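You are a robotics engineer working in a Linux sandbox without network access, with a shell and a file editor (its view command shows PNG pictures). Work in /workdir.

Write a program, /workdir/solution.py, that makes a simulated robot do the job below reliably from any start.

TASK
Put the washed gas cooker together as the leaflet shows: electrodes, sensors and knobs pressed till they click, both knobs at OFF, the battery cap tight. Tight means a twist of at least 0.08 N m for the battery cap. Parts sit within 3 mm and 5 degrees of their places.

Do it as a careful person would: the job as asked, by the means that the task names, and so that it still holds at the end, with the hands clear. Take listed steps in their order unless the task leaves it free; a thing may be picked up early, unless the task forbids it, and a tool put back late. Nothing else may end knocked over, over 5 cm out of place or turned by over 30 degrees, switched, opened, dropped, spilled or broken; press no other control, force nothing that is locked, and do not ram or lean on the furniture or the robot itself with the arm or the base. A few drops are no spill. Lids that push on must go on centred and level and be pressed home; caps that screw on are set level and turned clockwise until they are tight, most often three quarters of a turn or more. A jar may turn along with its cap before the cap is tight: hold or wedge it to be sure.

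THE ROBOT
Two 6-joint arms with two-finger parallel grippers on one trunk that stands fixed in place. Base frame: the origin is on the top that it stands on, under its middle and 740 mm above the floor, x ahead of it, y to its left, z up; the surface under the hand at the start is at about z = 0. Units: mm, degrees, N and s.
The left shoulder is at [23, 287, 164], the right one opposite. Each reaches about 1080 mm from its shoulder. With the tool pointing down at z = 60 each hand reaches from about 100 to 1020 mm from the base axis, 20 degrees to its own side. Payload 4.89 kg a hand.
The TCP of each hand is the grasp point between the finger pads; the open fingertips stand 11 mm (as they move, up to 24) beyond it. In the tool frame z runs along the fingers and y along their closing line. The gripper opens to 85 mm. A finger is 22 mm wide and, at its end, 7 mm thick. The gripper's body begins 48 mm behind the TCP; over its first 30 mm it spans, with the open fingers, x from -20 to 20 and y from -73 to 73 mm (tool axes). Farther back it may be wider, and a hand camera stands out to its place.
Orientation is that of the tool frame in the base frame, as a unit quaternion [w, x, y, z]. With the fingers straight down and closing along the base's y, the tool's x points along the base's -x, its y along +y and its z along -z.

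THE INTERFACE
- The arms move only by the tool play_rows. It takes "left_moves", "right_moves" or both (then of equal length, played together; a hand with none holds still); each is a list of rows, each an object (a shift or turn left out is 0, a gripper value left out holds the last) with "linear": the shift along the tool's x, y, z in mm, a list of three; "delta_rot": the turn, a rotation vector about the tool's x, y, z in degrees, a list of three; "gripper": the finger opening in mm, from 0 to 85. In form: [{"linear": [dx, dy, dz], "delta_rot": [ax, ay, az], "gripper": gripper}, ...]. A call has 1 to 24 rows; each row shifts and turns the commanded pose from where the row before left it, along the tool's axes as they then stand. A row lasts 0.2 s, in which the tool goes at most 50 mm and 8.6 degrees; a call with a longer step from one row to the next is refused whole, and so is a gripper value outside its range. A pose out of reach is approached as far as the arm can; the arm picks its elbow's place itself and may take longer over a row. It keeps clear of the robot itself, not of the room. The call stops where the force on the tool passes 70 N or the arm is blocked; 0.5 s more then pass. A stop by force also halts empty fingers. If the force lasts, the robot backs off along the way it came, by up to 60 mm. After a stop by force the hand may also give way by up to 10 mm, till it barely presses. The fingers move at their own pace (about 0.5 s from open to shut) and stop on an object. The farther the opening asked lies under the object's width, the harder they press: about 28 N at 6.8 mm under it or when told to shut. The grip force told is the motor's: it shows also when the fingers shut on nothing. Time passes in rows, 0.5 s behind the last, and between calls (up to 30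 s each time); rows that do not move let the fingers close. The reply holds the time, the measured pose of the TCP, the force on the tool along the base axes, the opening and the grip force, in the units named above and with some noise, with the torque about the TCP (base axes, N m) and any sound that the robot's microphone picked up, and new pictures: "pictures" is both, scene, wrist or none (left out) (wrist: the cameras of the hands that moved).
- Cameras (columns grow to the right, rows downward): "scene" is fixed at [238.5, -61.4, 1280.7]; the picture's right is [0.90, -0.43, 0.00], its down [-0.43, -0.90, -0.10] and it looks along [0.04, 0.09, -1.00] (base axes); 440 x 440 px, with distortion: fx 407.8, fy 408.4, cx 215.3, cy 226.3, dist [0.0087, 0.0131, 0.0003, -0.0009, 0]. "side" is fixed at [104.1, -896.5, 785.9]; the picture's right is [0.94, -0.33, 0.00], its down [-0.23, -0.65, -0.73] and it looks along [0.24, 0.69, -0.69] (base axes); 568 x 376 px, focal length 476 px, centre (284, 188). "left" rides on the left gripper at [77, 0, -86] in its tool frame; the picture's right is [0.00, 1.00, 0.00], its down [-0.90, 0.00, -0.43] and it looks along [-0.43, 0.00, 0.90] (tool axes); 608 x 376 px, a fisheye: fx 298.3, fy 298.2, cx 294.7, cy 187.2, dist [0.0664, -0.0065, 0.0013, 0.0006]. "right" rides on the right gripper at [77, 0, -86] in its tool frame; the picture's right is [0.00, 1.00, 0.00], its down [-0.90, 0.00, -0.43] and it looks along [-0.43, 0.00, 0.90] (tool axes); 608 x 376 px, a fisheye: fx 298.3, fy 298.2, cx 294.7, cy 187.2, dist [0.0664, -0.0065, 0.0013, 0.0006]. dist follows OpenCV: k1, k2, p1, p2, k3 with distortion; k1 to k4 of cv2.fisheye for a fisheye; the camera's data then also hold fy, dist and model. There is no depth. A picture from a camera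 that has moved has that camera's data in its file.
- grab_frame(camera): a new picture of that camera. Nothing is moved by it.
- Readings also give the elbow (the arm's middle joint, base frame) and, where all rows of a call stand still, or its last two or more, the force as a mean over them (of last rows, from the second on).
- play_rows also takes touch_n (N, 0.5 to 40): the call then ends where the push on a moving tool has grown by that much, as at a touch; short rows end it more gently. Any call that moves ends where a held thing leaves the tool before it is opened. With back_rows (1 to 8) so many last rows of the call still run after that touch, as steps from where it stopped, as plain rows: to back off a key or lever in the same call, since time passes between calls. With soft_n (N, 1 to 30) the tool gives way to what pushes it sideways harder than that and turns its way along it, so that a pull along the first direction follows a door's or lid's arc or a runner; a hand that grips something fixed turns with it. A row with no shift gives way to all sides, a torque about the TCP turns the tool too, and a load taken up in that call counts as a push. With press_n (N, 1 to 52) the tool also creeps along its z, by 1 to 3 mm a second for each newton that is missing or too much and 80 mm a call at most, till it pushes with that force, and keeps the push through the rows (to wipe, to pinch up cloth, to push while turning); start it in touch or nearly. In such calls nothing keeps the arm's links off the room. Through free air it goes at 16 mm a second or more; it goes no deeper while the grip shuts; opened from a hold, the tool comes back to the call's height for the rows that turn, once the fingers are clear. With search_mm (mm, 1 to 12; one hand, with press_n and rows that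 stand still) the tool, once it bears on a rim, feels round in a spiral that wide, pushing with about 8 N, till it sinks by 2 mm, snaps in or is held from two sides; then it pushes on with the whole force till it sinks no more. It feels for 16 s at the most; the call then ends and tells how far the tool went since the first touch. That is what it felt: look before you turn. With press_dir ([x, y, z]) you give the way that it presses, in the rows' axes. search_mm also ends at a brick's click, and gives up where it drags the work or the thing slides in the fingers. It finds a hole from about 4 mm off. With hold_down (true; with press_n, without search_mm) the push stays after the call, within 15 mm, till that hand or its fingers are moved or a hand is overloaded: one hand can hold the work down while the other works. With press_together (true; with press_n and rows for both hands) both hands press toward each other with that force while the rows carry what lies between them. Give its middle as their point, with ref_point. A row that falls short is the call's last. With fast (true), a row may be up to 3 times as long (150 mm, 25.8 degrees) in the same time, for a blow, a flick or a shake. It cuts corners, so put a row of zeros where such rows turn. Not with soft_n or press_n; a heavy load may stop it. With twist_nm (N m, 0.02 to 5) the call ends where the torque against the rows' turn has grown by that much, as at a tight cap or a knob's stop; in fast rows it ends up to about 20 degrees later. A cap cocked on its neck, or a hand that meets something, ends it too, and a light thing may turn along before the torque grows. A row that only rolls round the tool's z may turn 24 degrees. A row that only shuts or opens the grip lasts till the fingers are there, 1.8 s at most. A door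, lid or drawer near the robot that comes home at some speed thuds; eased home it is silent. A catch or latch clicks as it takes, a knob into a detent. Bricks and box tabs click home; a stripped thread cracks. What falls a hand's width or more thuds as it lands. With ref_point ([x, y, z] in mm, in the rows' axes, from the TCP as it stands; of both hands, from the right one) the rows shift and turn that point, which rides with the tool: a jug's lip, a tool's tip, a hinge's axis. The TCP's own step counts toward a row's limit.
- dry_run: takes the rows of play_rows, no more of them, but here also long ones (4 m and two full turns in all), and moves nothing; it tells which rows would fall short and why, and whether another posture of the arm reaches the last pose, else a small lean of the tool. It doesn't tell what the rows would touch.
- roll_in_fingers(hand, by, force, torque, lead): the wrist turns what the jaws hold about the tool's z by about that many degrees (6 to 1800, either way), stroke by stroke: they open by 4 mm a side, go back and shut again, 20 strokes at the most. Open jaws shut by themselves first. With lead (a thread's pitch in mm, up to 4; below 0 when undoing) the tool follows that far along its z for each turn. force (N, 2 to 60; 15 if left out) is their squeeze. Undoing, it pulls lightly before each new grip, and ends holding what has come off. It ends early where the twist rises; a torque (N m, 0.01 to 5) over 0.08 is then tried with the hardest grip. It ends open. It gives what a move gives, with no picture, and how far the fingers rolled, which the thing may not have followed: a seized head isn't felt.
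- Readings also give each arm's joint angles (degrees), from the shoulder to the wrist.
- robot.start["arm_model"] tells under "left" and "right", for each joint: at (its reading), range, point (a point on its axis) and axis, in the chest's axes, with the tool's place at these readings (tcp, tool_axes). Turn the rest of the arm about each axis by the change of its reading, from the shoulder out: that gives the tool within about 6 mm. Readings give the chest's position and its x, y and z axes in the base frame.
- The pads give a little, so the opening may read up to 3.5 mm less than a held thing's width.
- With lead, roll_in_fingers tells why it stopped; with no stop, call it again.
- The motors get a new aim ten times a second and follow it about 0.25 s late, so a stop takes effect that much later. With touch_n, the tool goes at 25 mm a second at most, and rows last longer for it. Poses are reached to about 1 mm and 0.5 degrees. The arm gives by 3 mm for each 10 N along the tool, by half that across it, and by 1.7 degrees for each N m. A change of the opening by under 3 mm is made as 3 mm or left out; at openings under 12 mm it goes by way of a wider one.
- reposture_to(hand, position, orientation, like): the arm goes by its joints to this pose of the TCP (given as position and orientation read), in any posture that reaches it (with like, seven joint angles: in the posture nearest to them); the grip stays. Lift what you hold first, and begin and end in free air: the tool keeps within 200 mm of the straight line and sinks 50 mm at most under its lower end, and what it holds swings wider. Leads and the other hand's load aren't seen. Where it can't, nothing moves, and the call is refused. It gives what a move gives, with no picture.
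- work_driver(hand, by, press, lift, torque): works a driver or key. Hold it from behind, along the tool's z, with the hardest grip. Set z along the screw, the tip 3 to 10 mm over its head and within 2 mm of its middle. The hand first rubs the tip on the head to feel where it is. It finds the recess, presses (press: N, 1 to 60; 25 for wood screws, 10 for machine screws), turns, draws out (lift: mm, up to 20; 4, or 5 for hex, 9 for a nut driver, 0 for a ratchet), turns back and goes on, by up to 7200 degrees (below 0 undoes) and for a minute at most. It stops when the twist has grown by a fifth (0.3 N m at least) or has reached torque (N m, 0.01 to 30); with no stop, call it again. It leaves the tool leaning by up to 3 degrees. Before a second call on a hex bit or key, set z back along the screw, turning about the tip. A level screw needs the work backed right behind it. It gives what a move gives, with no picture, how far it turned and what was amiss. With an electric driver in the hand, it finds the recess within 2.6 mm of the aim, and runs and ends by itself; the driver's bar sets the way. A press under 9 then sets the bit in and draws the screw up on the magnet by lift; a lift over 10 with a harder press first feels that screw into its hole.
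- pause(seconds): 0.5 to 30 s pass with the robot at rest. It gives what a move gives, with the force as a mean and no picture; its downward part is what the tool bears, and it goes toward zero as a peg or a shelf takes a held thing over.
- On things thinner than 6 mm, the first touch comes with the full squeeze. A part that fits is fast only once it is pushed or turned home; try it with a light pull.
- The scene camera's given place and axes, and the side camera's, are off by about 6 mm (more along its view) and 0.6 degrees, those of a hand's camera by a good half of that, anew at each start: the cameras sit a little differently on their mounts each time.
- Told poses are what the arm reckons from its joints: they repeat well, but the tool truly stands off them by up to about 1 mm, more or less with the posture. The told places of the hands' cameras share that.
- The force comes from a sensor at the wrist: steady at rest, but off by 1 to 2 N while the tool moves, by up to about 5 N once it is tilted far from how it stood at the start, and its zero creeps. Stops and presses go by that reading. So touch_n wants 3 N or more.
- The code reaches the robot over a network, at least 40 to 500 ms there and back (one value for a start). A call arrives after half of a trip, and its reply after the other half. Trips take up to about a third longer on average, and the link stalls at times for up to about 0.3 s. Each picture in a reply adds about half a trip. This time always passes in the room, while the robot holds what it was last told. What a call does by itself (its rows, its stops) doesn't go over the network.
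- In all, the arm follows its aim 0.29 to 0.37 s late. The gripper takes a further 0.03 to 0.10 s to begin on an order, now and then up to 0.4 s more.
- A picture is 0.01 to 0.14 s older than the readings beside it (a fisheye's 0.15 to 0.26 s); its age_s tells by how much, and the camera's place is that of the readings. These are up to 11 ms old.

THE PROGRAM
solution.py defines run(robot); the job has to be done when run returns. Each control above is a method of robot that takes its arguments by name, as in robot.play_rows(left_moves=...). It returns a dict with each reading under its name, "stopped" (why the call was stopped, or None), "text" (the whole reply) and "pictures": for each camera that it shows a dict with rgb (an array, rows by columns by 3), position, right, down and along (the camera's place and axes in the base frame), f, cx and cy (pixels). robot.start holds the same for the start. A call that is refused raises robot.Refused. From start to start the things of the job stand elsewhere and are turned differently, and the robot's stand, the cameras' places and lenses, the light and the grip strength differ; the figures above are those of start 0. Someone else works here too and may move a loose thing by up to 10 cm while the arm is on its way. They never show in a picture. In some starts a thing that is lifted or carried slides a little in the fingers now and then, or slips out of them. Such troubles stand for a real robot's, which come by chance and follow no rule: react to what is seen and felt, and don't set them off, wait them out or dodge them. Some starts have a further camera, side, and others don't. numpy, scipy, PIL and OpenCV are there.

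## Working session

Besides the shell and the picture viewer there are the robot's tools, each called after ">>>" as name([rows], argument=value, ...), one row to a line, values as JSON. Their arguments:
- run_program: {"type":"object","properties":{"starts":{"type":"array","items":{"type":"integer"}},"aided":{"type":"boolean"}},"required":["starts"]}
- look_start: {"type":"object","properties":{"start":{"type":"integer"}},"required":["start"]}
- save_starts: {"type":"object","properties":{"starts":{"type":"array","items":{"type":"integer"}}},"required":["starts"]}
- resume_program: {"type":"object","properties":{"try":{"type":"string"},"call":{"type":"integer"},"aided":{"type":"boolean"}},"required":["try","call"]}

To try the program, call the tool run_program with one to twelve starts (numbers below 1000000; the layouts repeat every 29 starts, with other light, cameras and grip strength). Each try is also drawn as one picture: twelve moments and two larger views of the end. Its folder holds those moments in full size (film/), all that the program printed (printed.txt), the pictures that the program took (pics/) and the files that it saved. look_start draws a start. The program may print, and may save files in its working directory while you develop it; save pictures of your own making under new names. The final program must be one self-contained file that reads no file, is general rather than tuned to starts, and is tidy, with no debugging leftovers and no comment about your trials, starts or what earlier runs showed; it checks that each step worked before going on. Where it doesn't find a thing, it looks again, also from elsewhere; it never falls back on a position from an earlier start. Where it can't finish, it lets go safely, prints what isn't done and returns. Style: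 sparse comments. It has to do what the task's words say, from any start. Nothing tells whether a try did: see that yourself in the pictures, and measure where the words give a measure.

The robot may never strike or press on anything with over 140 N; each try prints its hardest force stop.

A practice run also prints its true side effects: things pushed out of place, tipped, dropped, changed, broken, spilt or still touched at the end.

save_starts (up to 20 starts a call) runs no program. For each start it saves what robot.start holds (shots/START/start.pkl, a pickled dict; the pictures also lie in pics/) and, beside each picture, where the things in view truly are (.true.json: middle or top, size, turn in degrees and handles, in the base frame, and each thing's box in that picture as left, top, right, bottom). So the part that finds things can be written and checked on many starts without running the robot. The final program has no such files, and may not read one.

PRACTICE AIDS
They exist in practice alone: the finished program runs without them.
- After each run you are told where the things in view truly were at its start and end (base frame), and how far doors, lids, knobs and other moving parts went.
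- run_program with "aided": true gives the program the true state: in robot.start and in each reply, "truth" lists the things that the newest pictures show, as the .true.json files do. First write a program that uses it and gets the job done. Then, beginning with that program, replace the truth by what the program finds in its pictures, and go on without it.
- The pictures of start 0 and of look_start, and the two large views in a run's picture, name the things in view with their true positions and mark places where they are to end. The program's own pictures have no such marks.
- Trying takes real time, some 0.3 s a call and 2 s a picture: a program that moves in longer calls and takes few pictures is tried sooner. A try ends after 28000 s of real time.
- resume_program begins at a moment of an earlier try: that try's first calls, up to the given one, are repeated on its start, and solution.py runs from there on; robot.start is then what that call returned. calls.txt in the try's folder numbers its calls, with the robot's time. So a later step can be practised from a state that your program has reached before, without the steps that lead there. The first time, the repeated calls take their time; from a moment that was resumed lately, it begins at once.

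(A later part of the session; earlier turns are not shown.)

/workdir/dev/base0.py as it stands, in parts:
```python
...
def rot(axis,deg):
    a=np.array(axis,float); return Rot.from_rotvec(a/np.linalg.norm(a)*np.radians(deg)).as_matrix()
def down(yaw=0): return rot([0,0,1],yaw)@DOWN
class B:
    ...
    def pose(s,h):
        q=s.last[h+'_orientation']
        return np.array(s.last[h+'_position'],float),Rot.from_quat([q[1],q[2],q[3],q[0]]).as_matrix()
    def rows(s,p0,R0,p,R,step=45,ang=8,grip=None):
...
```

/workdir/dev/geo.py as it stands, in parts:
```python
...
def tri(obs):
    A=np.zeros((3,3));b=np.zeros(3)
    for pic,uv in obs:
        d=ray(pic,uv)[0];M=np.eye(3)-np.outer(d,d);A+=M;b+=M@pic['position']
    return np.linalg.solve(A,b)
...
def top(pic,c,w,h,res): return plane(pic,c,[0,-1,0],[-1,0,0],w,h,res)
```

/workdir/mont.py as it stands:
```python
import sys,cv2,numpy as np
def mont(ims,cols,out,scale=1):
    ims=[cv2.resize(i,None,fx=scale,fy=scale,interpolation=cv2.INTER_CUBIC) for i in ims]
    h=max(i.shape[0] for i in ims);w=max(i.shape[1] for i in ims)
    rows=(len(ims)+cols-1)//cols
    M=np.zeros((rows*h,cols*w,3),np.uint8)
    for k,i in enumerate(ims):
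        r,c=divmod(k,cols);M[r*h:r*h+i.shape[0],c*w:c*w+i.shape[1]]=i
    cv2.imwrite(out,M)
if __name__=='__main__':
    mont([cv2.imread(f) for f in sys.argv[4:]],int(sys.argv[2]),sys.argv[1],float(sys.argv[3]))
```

View /workdir/v/a.png

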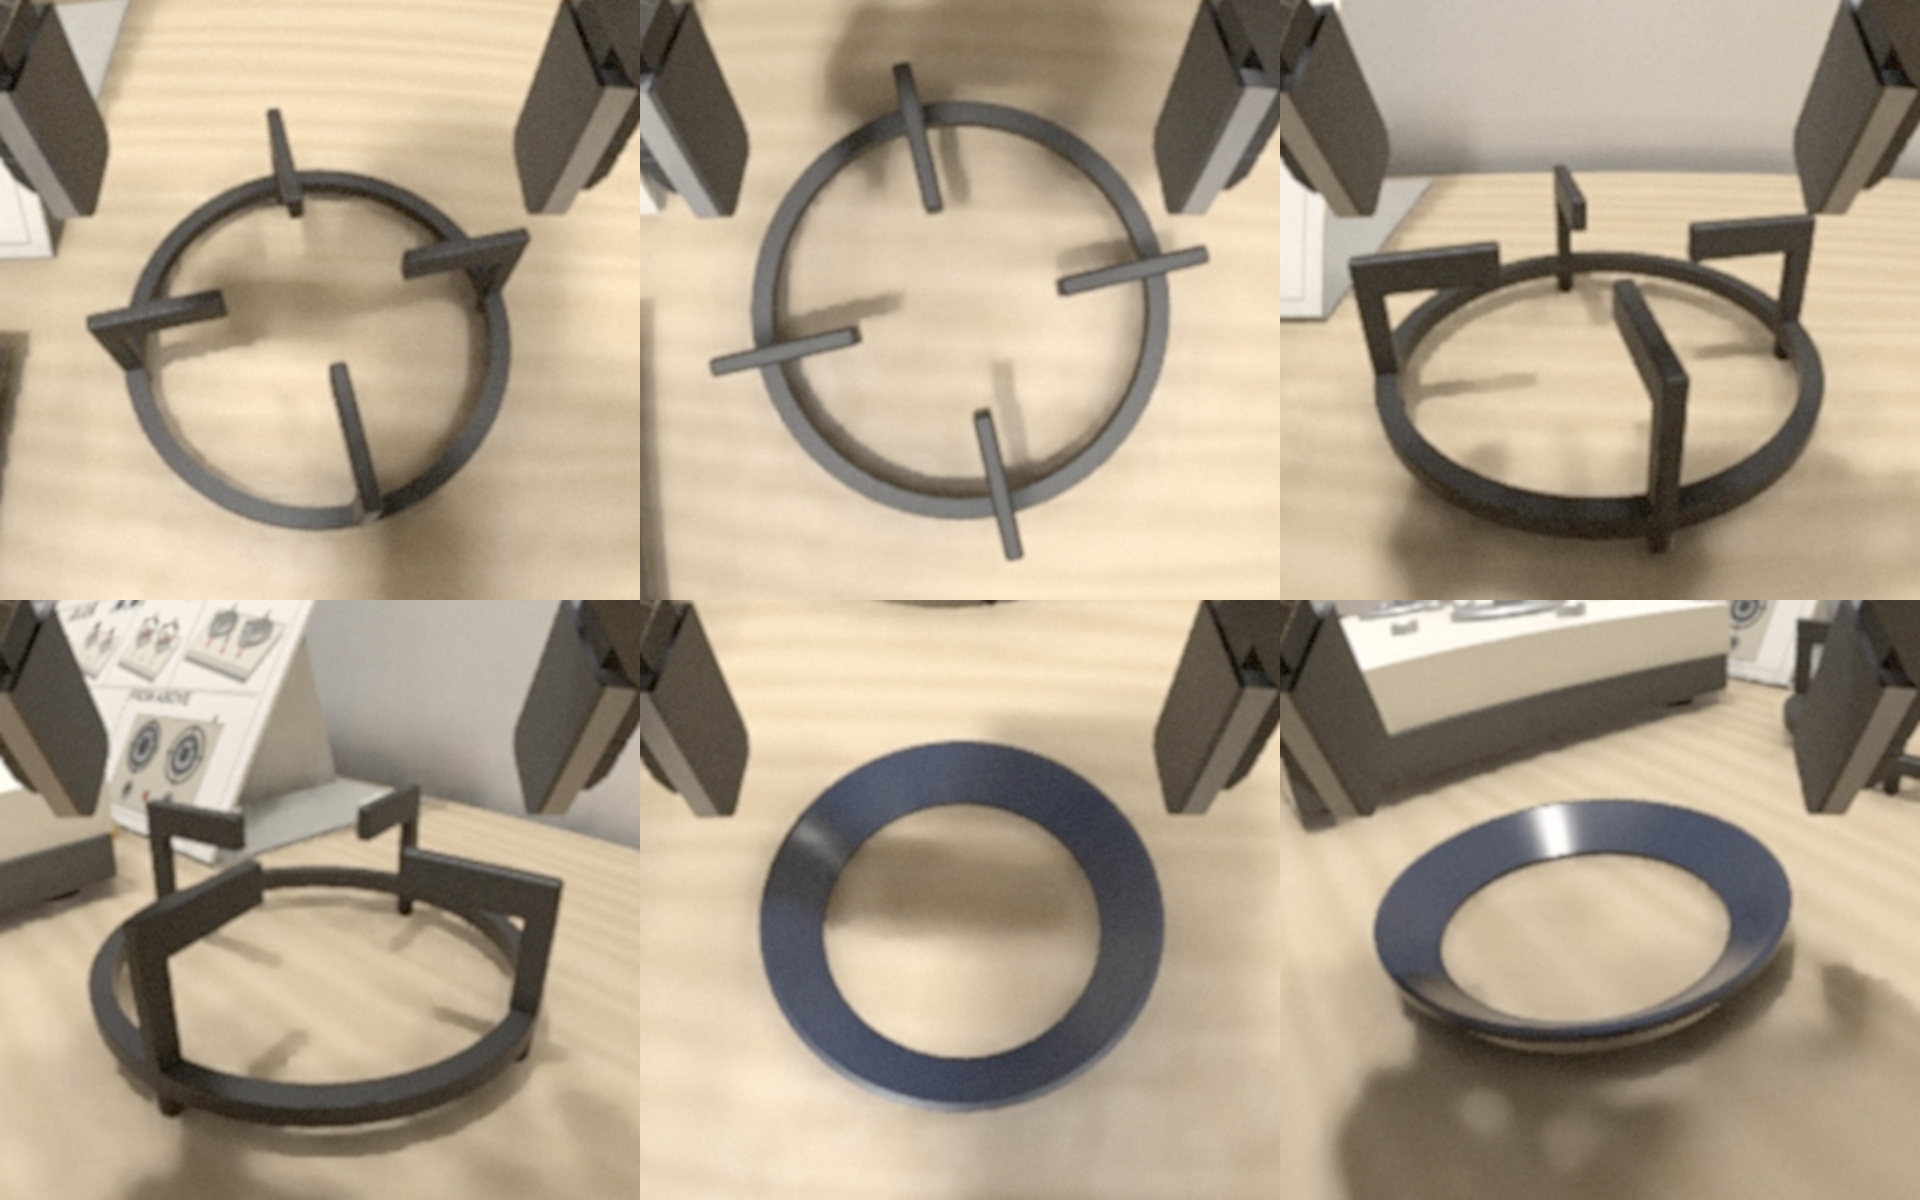

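View /workdir/v/b.png

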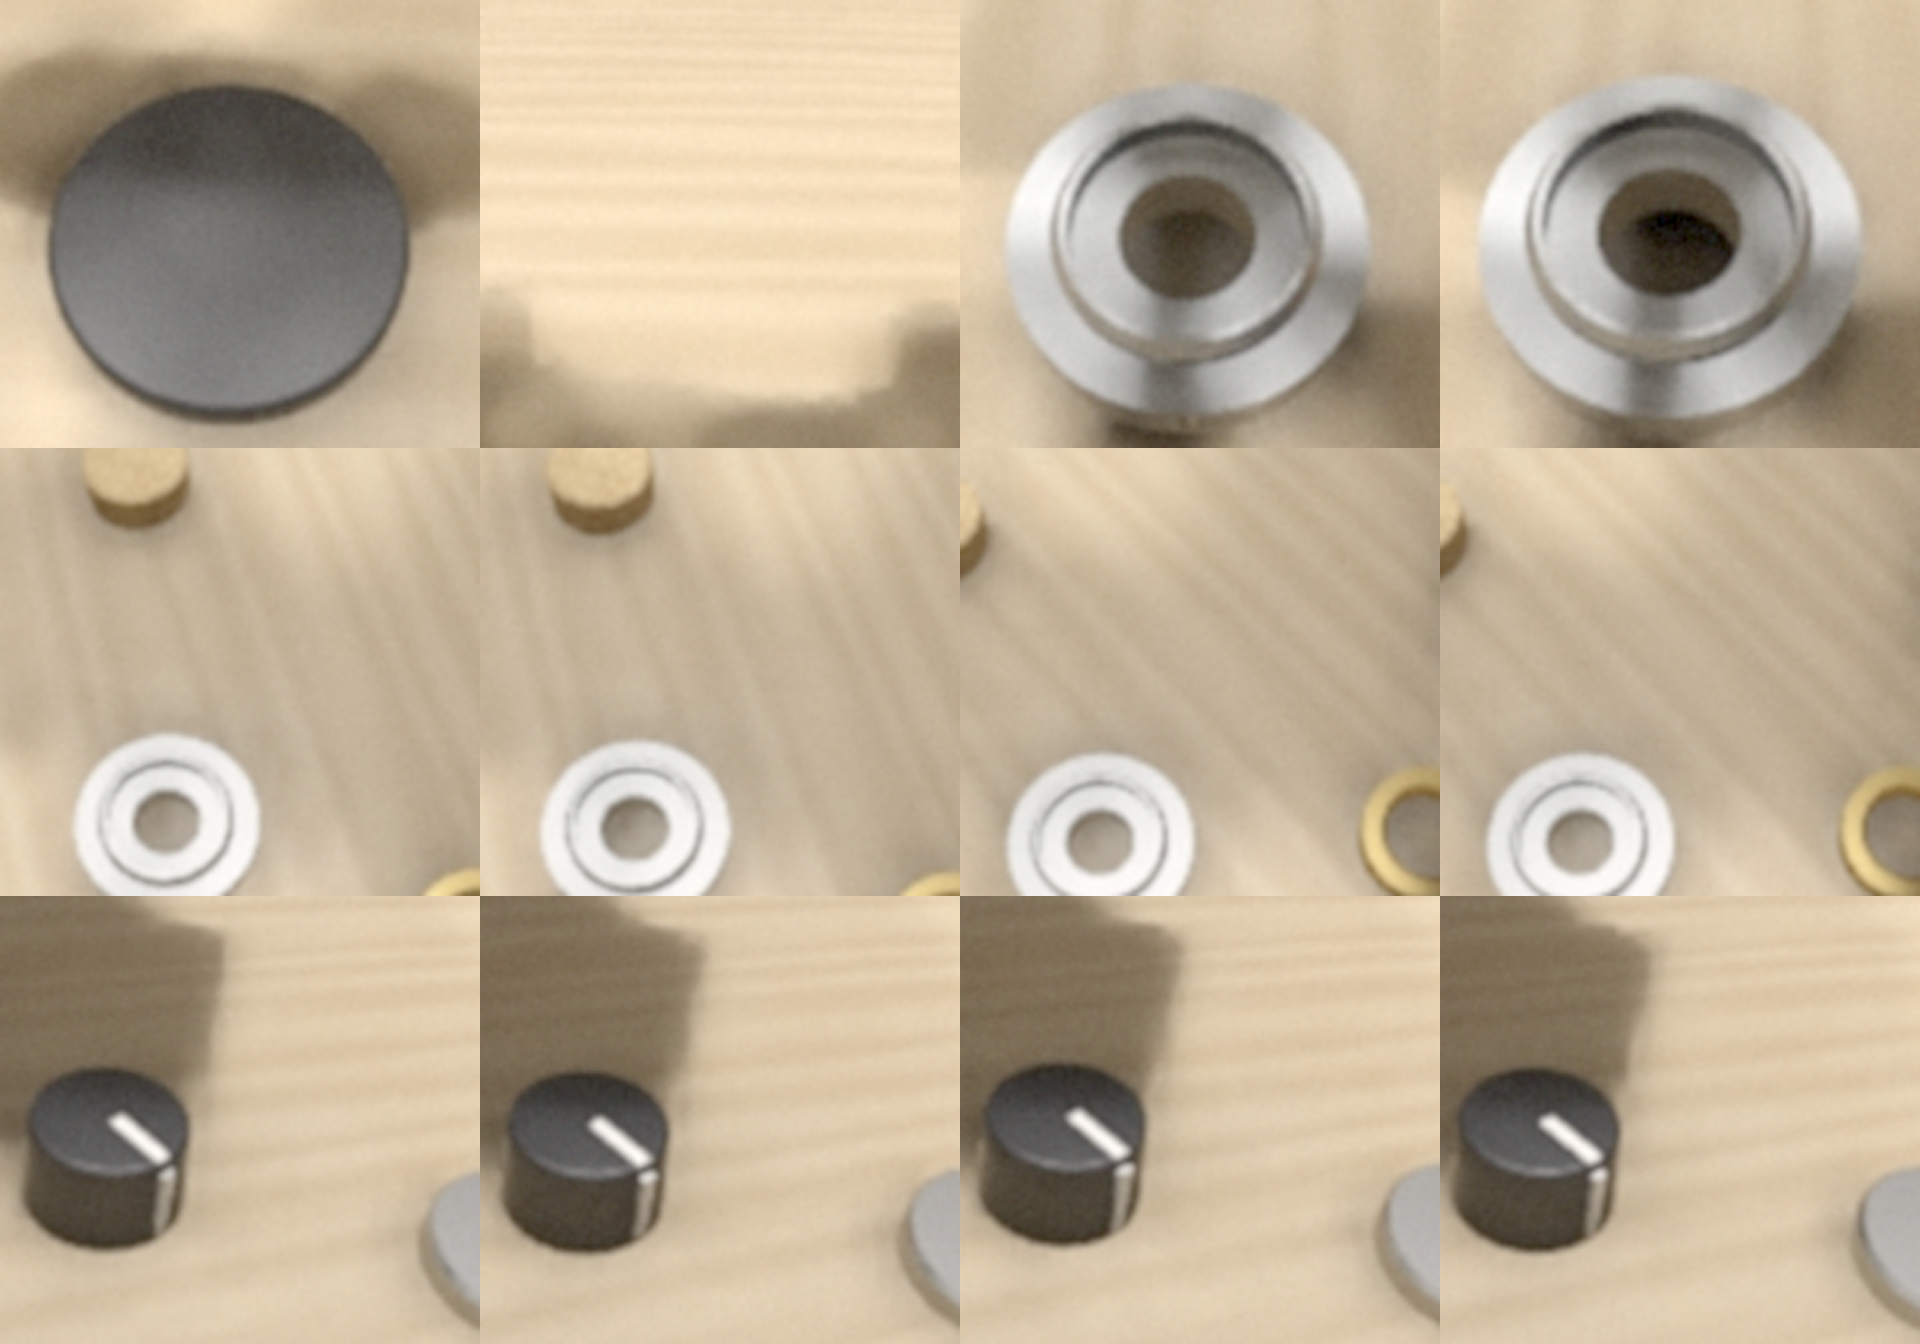

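```bash
cd /workdir; sed -n 14,48p runs/004_start0/printed.txt | cut -c1-170; head -c 1500 runs/004_start0/calls.txt; python3 - <<'E'
import pickle,cv2,numpy as np
from mont import mont
L=pickle.load(open('runs/004_start0/log.pkl','rb'))
ims=[cv2.rotate(l[2]['rgb'][...,::-1].copy(),cv2.ROTATE_180) for l in L]
def crop(i,w=150,h=110,x=313,y=188): 
    c=ims[i][max(0,y-h//2):y+h//2,max(0,x-w//2):x+w//2]
    return (255*(c/max(c.max(),1))**0.8).astype(np.uint8)
mont([crop(21,200,110),crop(23,200,110),crop(28,200,110)]+[cv2.resize(crop(i,100,55),None,fx=2,fy=2,interpolation=cv2.INTER_CUBIC) for i in (31,33,32,34,35,36)],3,'v/b.png',3)
print(L[10][3]['text'])
E
```

```text
right go [ 394.6 -334.    77.3] err [0.8 0.2 0.1] 0.35 F [-1.0, 0.2, 0.4] q [-6.2, 4.6, 0.0, 124.9, 104.2, 92.9, -5.5] t 31.8
right go [ 342.  -368.6   62.5] err [6.9 5.1 1.7] 11.76 F [0.7, 0.3, -0.3] q [-48.6, -31.7, 0.0, 158.8, 116.6, 60.2, -102.7] t 35.7
right go [ 348.9 -363.5  220. ] err [ 0.2 -0.4  0.3] 0.47 F [-0.5, 0.0, -0.6] q [-16.4, -32.3, 0.0, 131.3, 99.4, 89.7, -76.4] t 38.6
right go [ 272 -484  220] err [-0.4 -0.9  0.3] 0.38 F [0.2, 0.1, -0.5] q [-54.2, -47.7, 0.0, 135.8, 87.9, 90.1, 36.0] t 43.1
right go [ 272.  -492.2   68.5] err [-0.2 -0.2 -0.3] 0.3 F [-0.5, -0.6, -0.3] q [-55.3, -38.7, 0.0, 156.9, 118.3, 90.2, 34.8] t 44.6
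right go [ 272.  -516.6   64.3] err [-0.7 -0.  -0.6] 0.21 F [-0.9, 0.6, 0.2] q [-71.1, -19.7, 0.0, 147.6, 103.9, 81.8, 17.2] t 47.3
right go [ 272.  -462.2   56.1] err [  0.4 -30.7   4.9] 36.95 F [-0.6, -0.7, 0.0] q [-53.5, -37.8, 0.0, 158.6, 122.8, 91.6, 36.5] t 50.2
right go [ 272.4 -492.9  220. ] err [-0.6 -0.4  0.7] 0.26 F [0.0, 0.2, -1.0] q [-55.6, -47.2, 0.0, 135.7, 88.6, 90.2, 34.4] t 52.9
right go [ 220 -400  220] err [ 35.3 -63.5   0.4] 41.04 F [-0.2, -0.2, 0.1] q [-55.0, -53.4, 0.0, 136.8, 83.3, 89.8, 54.0] t 54.1
right go [ 185.9 -419.1   64.5] err [ 69.1 -43.4 154.7] 40.46 F [-0.7, -0.4, -0.1] q [-54.8, -53.7, 0.0, 137.0, 83.4, 89.8, 54.7] t 55.0
right go [ 208.3 -406.1   53.8] err [ 45.9 -55.8 161.3] 51.4 F [-0.3, -0.1, -0.3] q [-53.1, -53.2, 0.0, 137.6, 84.4, 91.0, 57.4] t 57.1
right go [ 254.3 -461.9  220. ] err [ 0.  -0.5 -1.8] 14.93 F [0.5, -0.5, -0.7] q [-54.0, -53.6, 0.0, 137.2, 83.8, 90.4, 81.1] t 59.8
right go [ 300 -250  220] err [ -45.  -206.2   -2. ] 73.08 F [0.6, -0.8, -0.3] q [-52.6, -53.8, 0.0, 137.2, 83.6, 90.2, 80.5] t 60.7
right go [ 300 -250  220] err [ -45.  -206.1   -2. ] 172.61 F [0.3, -0.7, -0.3] q [-52.6, -53.8, 0.0, 137.2, 83.6, 90.2, 80.0] t 61.5
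right go [ 242.  -205.8   64.5] err [  13.  -250.3  153.5] 137.39 F [0.2, -0.9, -0.2] q [-52.6, -53.8, 0.0, 137.2, 83.6, 90.2, 80.0] t 62.4
right go [ 242.  -181.4   60.3] err [  12.9 -274.7  157.7] 138.49 F [0.4, -0.7, 0.1] q [-52.6, -53.8, 0.0, 137.2, 83.6, 90.2, 80.0] t 64.5
right go [ 248.6 -232.2   53.2] err [  2.1 -87.7  64.7] 47.46 F [-0.6, 0.3, 0.2] q [-25.1, -33.0, 0.0, 144.4, 88.0, 81.1, 175.3] t 68.5
right go [ 250.7 -320.   220. ] err [  -0.4   -1.  -100.8] 53.11 F [-0.6, 0.4, 0.4] q [-25.5, -33.4, 0.0, 144.4, 87.6, 81.1, 175.3] t 70.5
right go [ 289.  -109.5   54.4] err [ -38.7 -211.5   64.7] 70.82 F [-0.6, 0.4, 0.4] q [-25.8, -33.5, 0.0, 144.5, 87.6, 81.0, 175.6] t 71.4
right go [289.  -89.4  59.3] err [ -38.9 -231.6   58.6] 83.13 F [-0.8, 0.4, 0.2] q [-26.3, -34.2, 0.0, 144.9, 87.7, 80.8, 174.9] t 73.5
right go [ 289.  -139.7   52.8] err [ -39.1 -180.2   65.2] 64.82 F [-0.9, -0.2, 0.1] q [-26.2, -33.9, 0.0, 144.8, 87.5, 80.6, 175.4] t 75.6
right go [ 249.9 -320.   220. ] err [  -0.6   -0.8 -101. ] 69.98 F [-0.8, -0.4, 0.0] q [-26.8, -34.9, 0.0, 145.0, 87.2, 80.5, 175.4] t 77.7
right go [ 400 -400  300] err [-150.3   77.3 -180. ] 156.12 F [-0.4, 0.3, -0.4] q [-27.3, -35.1, 0.0, 144.9, 86.9, 80.6, 175.3] t 78.5
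left go [480 110 260] err [ 0.4 -0.5  0.1] 0.23 F [0.0, 0.1, -0.9] q [21.7, 3.1, 0.0, 99.5, 102.6, 90.2, 21.7] t 80.2
left go [513.9 110.  137.5] err [-0.2  0.2  0.8] 0.15 F [0.0, -0.1, -0.3] q [20.2, 12.9, 0.0, 107.4, 120.2, 89.9, 20.2] t 81.5
left go [479.1 110.  120.3] err [ 0.7  0.3 -0.3] 0.26 F [-0.1, 0.7, -1.3] q [30.1, 12.6, 0.0, 134.9, 183.1, 108.4, 24.2] t 84.7
left go [479.9 110.2 220. ] err [-0.5  0.2  0.4] 0.23 F [-0.1, -0.1, -0.2] q [21.6, 4.3, 0.0, 104.4, 108.9, 90.1, 21.6] t 87.5
left go [510.  106.1 137.5] err [-0.5 -0.2 -0.7] 0.32 F [0.1, 0.2, 0.3] q [20.8, 12.9, 0.0, 107.5, 120.1, 90.0, -69.0] t 90.6
left go [510.  140.9 120.3] err [ 0.2  0.3 -0.4] 0.27 F [1.3, 0.0, -0.2] q [-1.2, 9.3, 0.0, 125.3, 133.5, 50.4, -91.8] t 93.5
left go [509.9 141.  220. ] err [ 0.3 -0.2  0.7] 0.5 F [0.0, 0.6, -0.7] q [17.0, 5.3, 0.0, 103.3, 108.9, 89.6, -72.9] t 96.4
left go [480 110 260] err [-0.7  0.1 -0.7] 0.36 F [0.4, 0.6, -0.6] q [21.7, 3.0, 0.0, 99.8, 102.7, 90.3, 21.7] t 99.5
left go [542.6 110.  139.3] err [-0.3 -0.2 -0.5] 0.3 F [1.1, -0.3, 0.3] q [16.2, 27.2, 0.0, 84.2, 86.7, 83.2, 14.6] t 100.9
left go [510.  113.9 137.5] err [ 0.7 -0.2  0.3] 0.23 F [0.2, 0.1, -0.2] q [20.0, 12.4, 0.0, 108.1, 120.4, 90.0, 109.8] t 105.2
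left go [506.2 110.7 137.5] err [1.1 2.  0.5] 14.96 F [0.3, -0.5, -0.6] q [20.1, 12.0, 0.0, 108.6, 120.6, 89.8, 175.2] t 109.1
left go [507.3 112.7 220. ] err [  0.5   0.8 -77.7] 14.96 F [0.3, 0.2, -0.7] q [20.0, 11.7, 0.0, 108.3, 120.0, 89.8, 175.1] t 111.2
1 1.5 s play_rows
2 2.8 s play_rows
3 4.0 s play_rows
4 5.1 s pause
5 5.2 s grab_frame
6 6.7 s play_rows
7 7.8 s pause
8 7.9 s grab_frame
9 10.2 s play_rows
10 11.4 s pause
11 11.4 s grab_frame
12 13.4 s play_rows
13 14.4 s pause
14 14.5 s grab_frame
15 16.5 s play_rows
16 18.3 s play_rows
17 19.8 s play_rows
18 20.9 s pause
19 21.0 s grab_frame
20 22.7 s play_rows
21 23.8 s pause
22 23.8 s grab_frame
23 25.7 s play_rows
24 27.6 s play_rows
25 29.1 s play_rows
26 30.2 s pause
27 30.3 s grab_frame
28 31.8 s play_rows
29 32.9 s pause
30 33.0 s grab_frame
31 35.7 s play_rows
32 36.8 s pause
33 36.8 s grab_frame
34 38.6 s play_rows
35 43.1 s play_rows
36 44.6 s play_rows
37 45.7 s pause
38 45.8 s grab_frame
39 47.3 s play_rows
40 48.4 s pause
41 48.5 s grab_frame
42 50.2 s play_rows
43 51.3 s pause
44 51.4 s grab_frame
45 52.9 s play_rows
46 54.1 s play_rows
47 55.0 s play_rows
48 56.1 s pause
49 56.2 s grab_frame
50 57.1 s play_rows
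51 58.2 s pause
52 58.3 s grab_frame
53 59.8 s play_rows
54 60.7 s play_rows
55 61.5 s play_rows
56 62.4 s play_rows
57 63.5 s pause
58 63.6 s grab_frame
59 64.5 s play_rows
60 65.6 s pause
61 65.7 s grab_frame
62 68.5 s play_rows
63 69.5 s pause
64 69.6 s grab_frame
65 70.5 s play_rows
66 71.4 s play_rows
67 72.5 s pause
68 72.6 s grab_frame
69 73.5 s play_rows
70 74.6 s pause
71 74.7 s grab_frame
72 75.6 s play_rows
73 76.6 s pause
74 76.7 s grab_frame
75 77.7 s play_rows
76 78.5 s play_rows
77 80.2 s play_rows
78 81.5 s play_rows
79 82.6 s pause
8time_s: 48.4
left_position: [479.5, 299.2, 299.6]
left_orientation: [0.0, 0.0, 1.0, 0.0]
left_contact_force: [0.1, -0.4, 0.5]
left_mean force: [0.03, -0.07, 0.13]
left_moment: [0.05, 0.0, 0.0]
left_width: 85.2
left_grasp_force: 0.1
left_joint angles: [-1.8, -10.1, 0.0, 106.0, 96.0, 90.0, -1.8]
left_elbow: [-13.9, 411.1, 582.0]
right_position: [271.3, -516.5, 63.7]
right_orientation: [-0.153, 0.69, 0.69, 0.155]
right_contact_force: [-1.2, 0.7, 0.1]
right_mean force: [-0.97, 0.77, 0.14]
right_moment: [-0.11, -0.16, -0.08]
right_width: 85.2
right_grasp_force: 0.1
right_joint angles: [-71.0, -19.8, 0.0, 147.6, 103.9, 81.8, 17.3]
right_elbow: [19.9, -281.9, 564.0]
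chest position: [0.1, -0.2, 164.1]
chest axes: [[1.0, 0.0, 0.0], [0.0, 1.0, 0.0], [0.0, 0.0, 1.0]]
```

View /workdir/v/b.png

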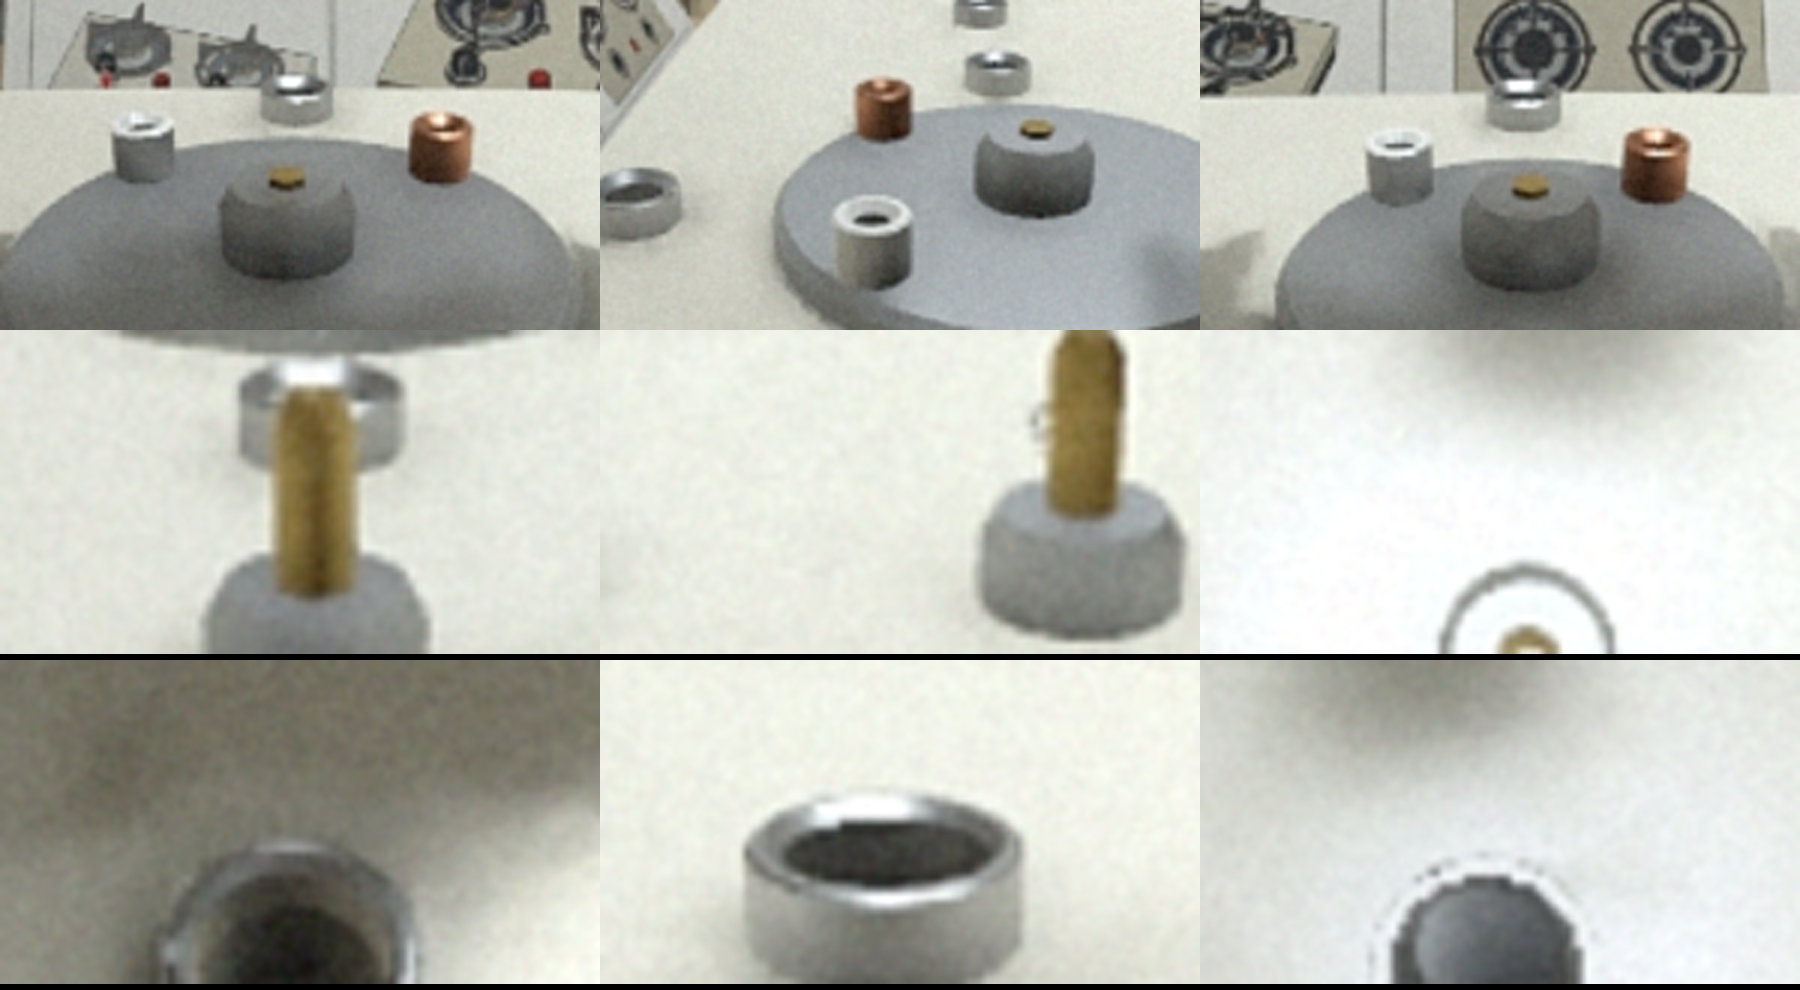

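```bash
cd /workdir; cat > dev/t_fk.py <<'E'
import pickle,numpy as np,sys,json,glob
from scipy.spatial.transform import Rotation as Rot
S=pickle.load(open('shots/0/start.pkl','rb'))
L=pickle.load(open('runs/004_start0/log.pkl','rb'))
def fk(m,q):
    R=np.eye(3);t=np.zeros(3)
    for a,p,d in zip(m['axis'],m['point'],np.array(q)-m['at']):
        a=np.array(a)
        if not a.any(): continue
        r=Rot.from_rotvec(a/np.linalg.norm(a)*np.radians(d)).as_matrix();p=np.array(p)
        t=t+R@(p-r@p);R=R@r
    return R@m['tcp']+t+[0,0,164],R@np.array(m['tool_axes']).T
for l in L[::3]:
    h=l[1];p,R=fk(S['arm_model'][h],l[3][h+'_joint angles'])
    print(h,np.round(p-l[3][h+'_position'],1))
for h in('left','right'):
    m=dict(S['arm_model'][h]); 
    print(h,np.round(fk(m,[0,0,0,90,90,90,0])[0],1))
for i in range(29):
    T={}
    for f in glob.glob(f'shots/{i}/pics/*.true.json'):
        for t in json.load(open(f))['things']: T[(t['name'],tuple(t['centre']))]=t
    for t in T.values():
        if t['size'][0]<15 and (t['foot_top_z'][0]>0.5): print(i,t)
E
python3 dev/t_fk.py; cat dev/base0.py > solution.py; cat >> solution.py <<'E'
def run(robot):
    b=B(robot)
    def dry(h,wps):
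        p0,R0=b.pose(h);rows=[]
        for p,R in wps:
            rows+=b.rows(p0,R0,np.array(p,float),R,step=2000,ang=200);p0,R0=np.array(p,float),R
        try:
            r=robot.dry_run(**{h+'_moves':rows}); print(wps[-1][0],{k:v for k,v in r.items() if k not in('text',)},r['text'])
        except Exception as e: print('ERR',e)
    dry('right',[([300,-420,200],down(0)),([193,-415,30],down(0))])
    dry('right',[([300,-420,30],down(0)),([240,-420,30],down(0))])
    dry('right',[([300,-420,30],down(0)),([270,-420,30],down(0))])
    R=rot([0,1,0],30)@down(180)
    dry('right',[([400,-420,200],down(-90)),([400,-420,200],down(-170)),([400,-420,200],R),([300,-420,30],R),([183,-420,30],R)])
    R=rot([0,1,0],30)@down(0)
    dry('right',[([400,-420,200],R),([300,-420,30],R),([183,-420,30],R)])
    dry('left',[([400,0,300],down(0)),([193,-415,200],down(0)),([193,-415,30],down(0))])
    dry('left',[([300,100,200],down(0)),([0,0,200],down(0))])
    dry('left',[([300,100,200],down(0)),([30,100,30],down(0))])
    dry('left',[([570,-296,331],down(0))])
    dry('left',[([570,0,-50],down(0))])
    print(robot.__class__, [a for a in dir(robot) if not a.startswith('_')])
E
```

```text
right [-0.   0.1 -0.3]
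right [ 0.2 -0.3  0.3]
right [-0.4  0.3 -0.3]
right [-0.2 -0.1  0.1]
right [ 0.  -0.1  0.3]
right [ 0.2 -0.1  0.4]
right [-0.4 -0.1 -0. ]
left [-0.  -0.1 -0.4]
left [-0.1 -0.1 -0. ]
left [-0.3  0.3 -0.9]
left [-0.5 -0.5  0.6]
left [-0.5  0.2 -0.4]
left [ 0.3  0.2 -0.3]
left [552.1 286.  347. ]
right [ 552. -286.  347.]
0 {'name': 'ignition battery', 'centre': [244.0, 0.0, 29.0], 'size': [14.0, 14.0, 50.0], 'yaw': -90.0, 'tilt': 0, 'foot_top_z': [4.0, 54.0], 'box': [159, -119, 191, -90]}
8 {'name': 'white spark electrode', 'centre': [127.0, 120.0, 13.0], 'size': [9.0, 9.0, 33.0], 'yaw': -73.0, 'tilt': 83, 'foot_top_z': [6.0, 19.0], 'box': [186, -169, 208, -155]}
20 {'name': 'ignition battery', 'centre': [271.0, 233.0, 29.0], 'size': [14.0, 14.0, 50.0], 'yaw': -89.0, 'tilt': 0, 'foot_top_z': [4.0, 54.0]}
20 {'name': 'white spark electrode', 'centre': [177.0, 291.0, 13.0], 'size': [9.0, 9.0, 33.0], 'yaw': -179.0, 'tilt': 90, 'foot_top_z': [8.0, 18.0]}
23 {'name': 'white spark electrode', 'centre': [149.0, 143.0, 13.0], 'size': [9.0, 9.0, 33.0], 'yaw': 66.0, 'tilt': 90, 'foot_top_z': [8.0, 18.0], 'box': [233, -145, 246, -127]}
28 {'name': 'copper flame sensor', 'centre': [239.0, -139.0, 26.0], 'size': [9.0, 9.0, 33.0], 'yaw': -89.0, 'tilt': 0, 'foot_top_z': [9.0, 42.0], 'box': [221, -2, 232, 7]}
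```

>>> run_program(starts=[0])

```text
start 0: the program ran to its end; ended at 1 s after 10 calls; force stops 0; side effects: none; picture: runs/005_start0/film.png
truly, at the start (base frame, mm): gas cooker body middle [455.0, 11.0, 43.0], turned -91.0 degrees; large spill ring middle [190.0, 294.0, 8.0], turned 101.0 degrees; large burner head middle [272.0, -484.0, 10.0], turned 13.0 degrees; large flame ring middle [40.0, 190.0, 6.0], turned -7.0 degrees; large burner cap middle [525.0, -531.0, 7.0], turned -2.0 degrees; pan support middle [500.0, 354.0, 30.0], turned -168.0 degrees; knob bezel middle [140.0, -5.0, 4.0], turned -41.0 degrees; small spill ring middle [362.0, -334.0, 8.0], turned -120.0 degrees; small burner head middle [307.0, 471.0, 10.0], turned 83.0 degrees; small flame ring middle [193.0, -415.0, 6.0], turned -15.0 degrees; small burner cap middle [450.0, 529.0, 7.0], turned -156.0 degrees; pan support middle [580.0, -330.0, 30.0], turned 13.0 degrees; knob bezel middle [242.0, -214.0, 4.0], turned 176.0 degrees; ignition battery middle [244.0, 0.0, 29.0], turned -90.0 degrees; white spark electrode middle [257.0, 154.0, 5.0], turned 135.0 degrees; copper flame sensor middle [289.0, -122.0, 5.0], turned -90.0 degrees
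truly, at the end (base frame, mm): gas cooker body middle [455.0, 11.0, 43.0], turned -91.0 degrees; large spill ring middle [190.0, 294.0, 8.0], turned 101.0 degrees; large burner head middle [272.0, -484.0, 10.0], turned 13.0 degrees; large flame ring middle [40.0, 190.0, 6.0], turned -7.0 degrees; large burner cap middle [525.0, -531.0, 7.0], turned -2.0 degrees; pan support middle [500.0, 354.0, 30.0], turned -168.0 degrees; knob bezel middle [140.0, -5.0, 4.0], turned -41.0 degrees; small spill ring middle [362.0, -334.0, 8.0], turned -120.0 degrees; small burner head middle [307.0, 471.0, 10.0], turned 83.0 degrees; small flame ring middle [193.0, -415.0, 6.0], turned -15.0 degrees; small burner cap middle [450.0, 529.0, 7.0], turned -156.0 degrees; pan support middle [580.0, -330.0, 30.0], turned 13.0 degrees; knob bezel middle [242.0, -214.0, 4.0], turned 176.0 degrees; ignition battery middle [244.0, 0.0, 29.0], turned -90.0 degrees; white spark electrode middle [257.0, 154.0, 5.0], turned 135.0 degrees; copper flame sensor middle [289.0, -122.0, 5.0], turned -90.0 degrees
axes)
[183, -420, 30] {'stopped': None, 'every row is in reach': '', 'pictures': {}} every row is in reach
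[183, -420, 30] {'stopped': None, 'every row is in reach': '', 'pictures': {}} every row is in reach
[193, -415, 30] {'stopped': None, 'left hand would fall short': 'row 2, 3 (row 2: the arm would meet the other arm; short by 30.0 mm and 0.0 degrees; no clear posture reaches the last pose from here; it does with the tool turned by [-21.0, 21.0, 0.0] degrees about the base axes)', 'pictures': {}} left hand would fall short: row 2, 3 (row 2: the arm would meet the other arm; short by 30.0 mm and 0.0 degrees; no clear posture reaches the last pose from here; it does with the tool turned by [-21.0, 21.0, 0.0] degrees about the base axes)
[0, 0, 200] {'stopped': None, 'left hand would fall short': "row 2 (row 2: the arm would meet the robot's body; short by 69.0 mm and 0.0 degrees; no clear posture reaches the last pose from here; it does with the tool turned by [-15.0, 0.0, 0.0] degrees about the base axes)", 'pictures': {}} left hand would fall short: row 2 (row 2: the arm would meet the robot's body; short by 69.0 mm and 0.0 degrees; no clear posture reaches the last pose from here; it does with the tool turned by [-15.0, 0.0, 0.0] degrees about the base axes)
[30, 100, 30] {'stopped': None, 'left hand would fall short': "row 2 (row 2: the arm would meet the robot's body; short by 11.0 mm and 0.0 degrees; no clear posture reaches the last pose from here; it does with the tool turned by [-30.0, 0.0, 0.0] degrees about the base axes)", 'pictures': {}} left hand would fall short: row 2 (row 2: the arm would meet the robot's body; short by 11.0 mm and 0.0 degrees; no clear posture reaches the last pose from here; it does with the tool turned by [-30.0, 0.0, 0.0] degrees about the base axes)
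[570, -296, 331] {'stopped': None, 'left hand would fall short': 'row 1 (row 1: the arm would meet the other arm; short by 83.0 mm and 0.0 degrees; no clear posture reaches the last pose from here; it does with the tool turned by [-30.0, 0.0, 0.0] degrees about the base axes)', 'pictures': {}} left hand would fall short: row 1 (row 1: the arm would meet the other arm; short by 83.0 mm and 0.0 degrees; no clear posture reaches the last pose from here; it does with the tool turned by [-30.0, 0.0, 0.0] degrees about the base axes)
[570, 0, -50] {'stopped': None, 'every row is in reach': '', 'pictures': {}} every row is in reach
<class '__main__.Robot'> ['Refused', 'start']
```

```bash
cd /workdir; head -5 runs/005_start0/printed.txt | sed 's/{.*}//' 
```

```text
[193, -415, 30]  right hand would fall short: row 2 (row 2: the arm would meet the robot's body; short by 131.0 mm and 0.0 degrees; no clear posture reaches the last pose from here; it does with the tool turned by [0.0, 30.0, 0.0] degrees about the base axes)
[240, -420, 30]  right hand would fall short: row 1, 2 (row 1: the arm would meet the robot's body; short by 7.0 mm and 0.0 degrees; no clear posture reaches the last pose from here; it does with the tool turned by [0.0, 15.0, 0.0] degrees about the base axes)
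[270, -420, 30]  right hand would fall short: row 1, 2 (row 1: the arm would meet the robot's body; short by 7.0 mm and 0.0 degrees; no clear posture reaches the last pose from here; it does with the tool turned by [-15.0, 0.0, 0.0] degrees about the base axes)
[183, -420, 30]  every row is in reach
[183, -420, 30]  every row is in reach
```

```bash
cd /workdir; cat > dev/t1.py <<'E'
import sys;sys.path.insert(0,'dev');sys.path.insert(0,'.')
from geo import *
import pickle
from mont import mont
A=pickle.load(open('runs/003_start0/log.pkl','rb'));B=pickle.load(open('runs/004_start0/log.pkl','rb'))
def U(x,y): return (607-x,375-y)
P=[l[2] for l in A]
print('red L',tri([(P[14],U(1521-1216,254)),(P[15],U(155,627-376)),(P[18],U(320,801-752))]))
print('red R',tri([(P[16],U(922-608,636-376)),(P[15],U(470,630-376)),(P[20],U(1514-1216,823-752))]))
print('sock WL',tri([(P[12],U(268,171)),(P[13],U(645-608,177)),(P[14],U(1495-1216,40))]))
print('sock CL',tri([(P[12],U(354,172)),(P[13],U(691-608,175)),(P[14],U(1557-1216,40))]))
print('sock WR',tri([(P[12],U(555,183)),(P[13],U(892-608,183)),(P[16],U(898-608,421-376))]))
print('sock CR',tri([(P[12],U(593,183)),(P[13],U(964-608,184)),(P[16],U(950-608,422-376))]))
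print('jet L',tri([(P[12],U(310,211)),(P[13],U(654-608,208)),(P[14],U(1525-1216,56))]))
print('jet R',tri([(P[12],U(587,208)),(P[13],U(928-608,216)),(P[16],U(924-608,434-376))]))
ims=[]
for pic in (P[12],P[13],P[14],P[16]):
    im=top(pic,[446,11,58],460,300,0.5)[...,::-1].copy()
    for k in range(-200,201,50):
        cv2.line(im,(460+2*k,0),(460+2*k,600),(255,0,0),1);cv2.line(im,(0,300+2*k),(920,300+2*k),(255,0,0),1)
    ims.append(im)
mont(ims,2,'v/a.png',1)
E
python3 dev/t1.py
```

```text
red L [330.70344451 113.89027676  60.30567579]
red R [327.20410879 -91.94822688  61.3831425 ]
sock WL [515.36571367 138.68728457  73.56551331]
sock CL [515.51589726  83.7092381   73.23509855]
sock WR [507.0040188  -72.2304008   74.93509731]
sock CR [ 506.16882273 -117.10589603   75.50508574]
jet L [487.73948048 111.61743365  75.95526265]
jet R [483.92725429 -94.36154877  79.2690258 ]
```

View /workdir/v/a.png

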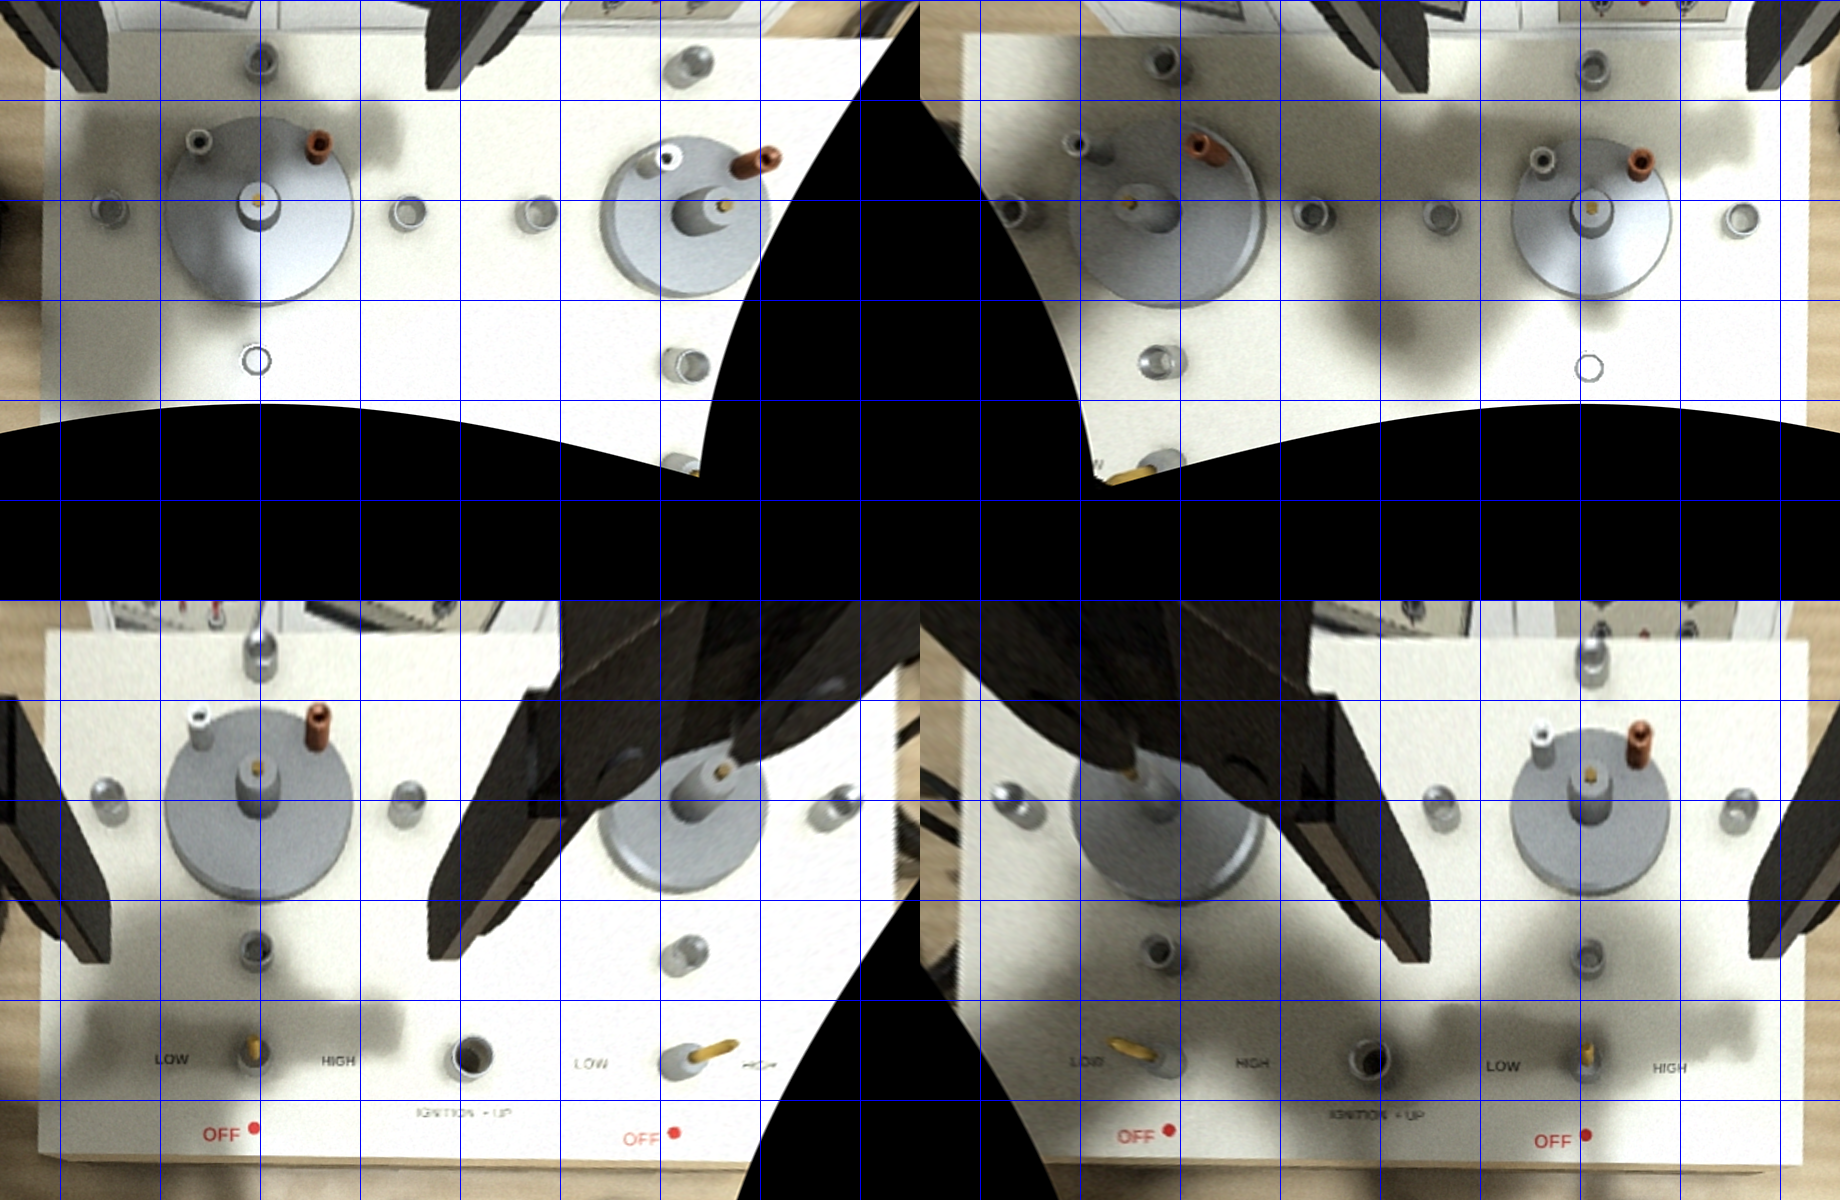

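```bash
cd /workdir; cat > dev/t2.py <<'E'
import sys;sys.path.insert(0,'dev');sys.path.insert(0,'.')
from geo import *
import pickle,json
from mont import mont
ims=[]
for i in (6,13,4,11):
    S=pickle.load(open(f'shots/{i}/start.pkl','rb'))['pictures']
    by=json.load(open(f'shots/{i}/pics/000_scene.true.json'))['things'][0]['centre'][1]
    im=top(S['scene'],[350,by-150,0],2200,1300,2.5)[...,::-1].copy()
    for k in range(-1200,1201,200):
        u=int(440-(k+150)/2.5);cv2.line(im,(u,0),(u,520),(255,0,0),1);cv2.putText(im,str(k),(u+2,12),0,.4,(0,255,255))
    for k in range(-200,1001,200):
        v=int(260-(k-350)/2.5);cv2.line(im,(0,v),(880,v),(255,0,0),1);cv2.putText(im,str(k),(2,v-2),0,.4,(0,255,255))
    ims.append(im)
for i in (6,9):
    ims.append(cv2.resize(pickle.load(open(f'shots/{i}/start.pkl','rb'))['pictures']['side']['rgb'][...,::-1].copy(),None,fx=1.38,fy=1.38))
mont(ims,2,'v/a.png',1)
E
python3 dev/t2.py
```

```text
(no output)
```

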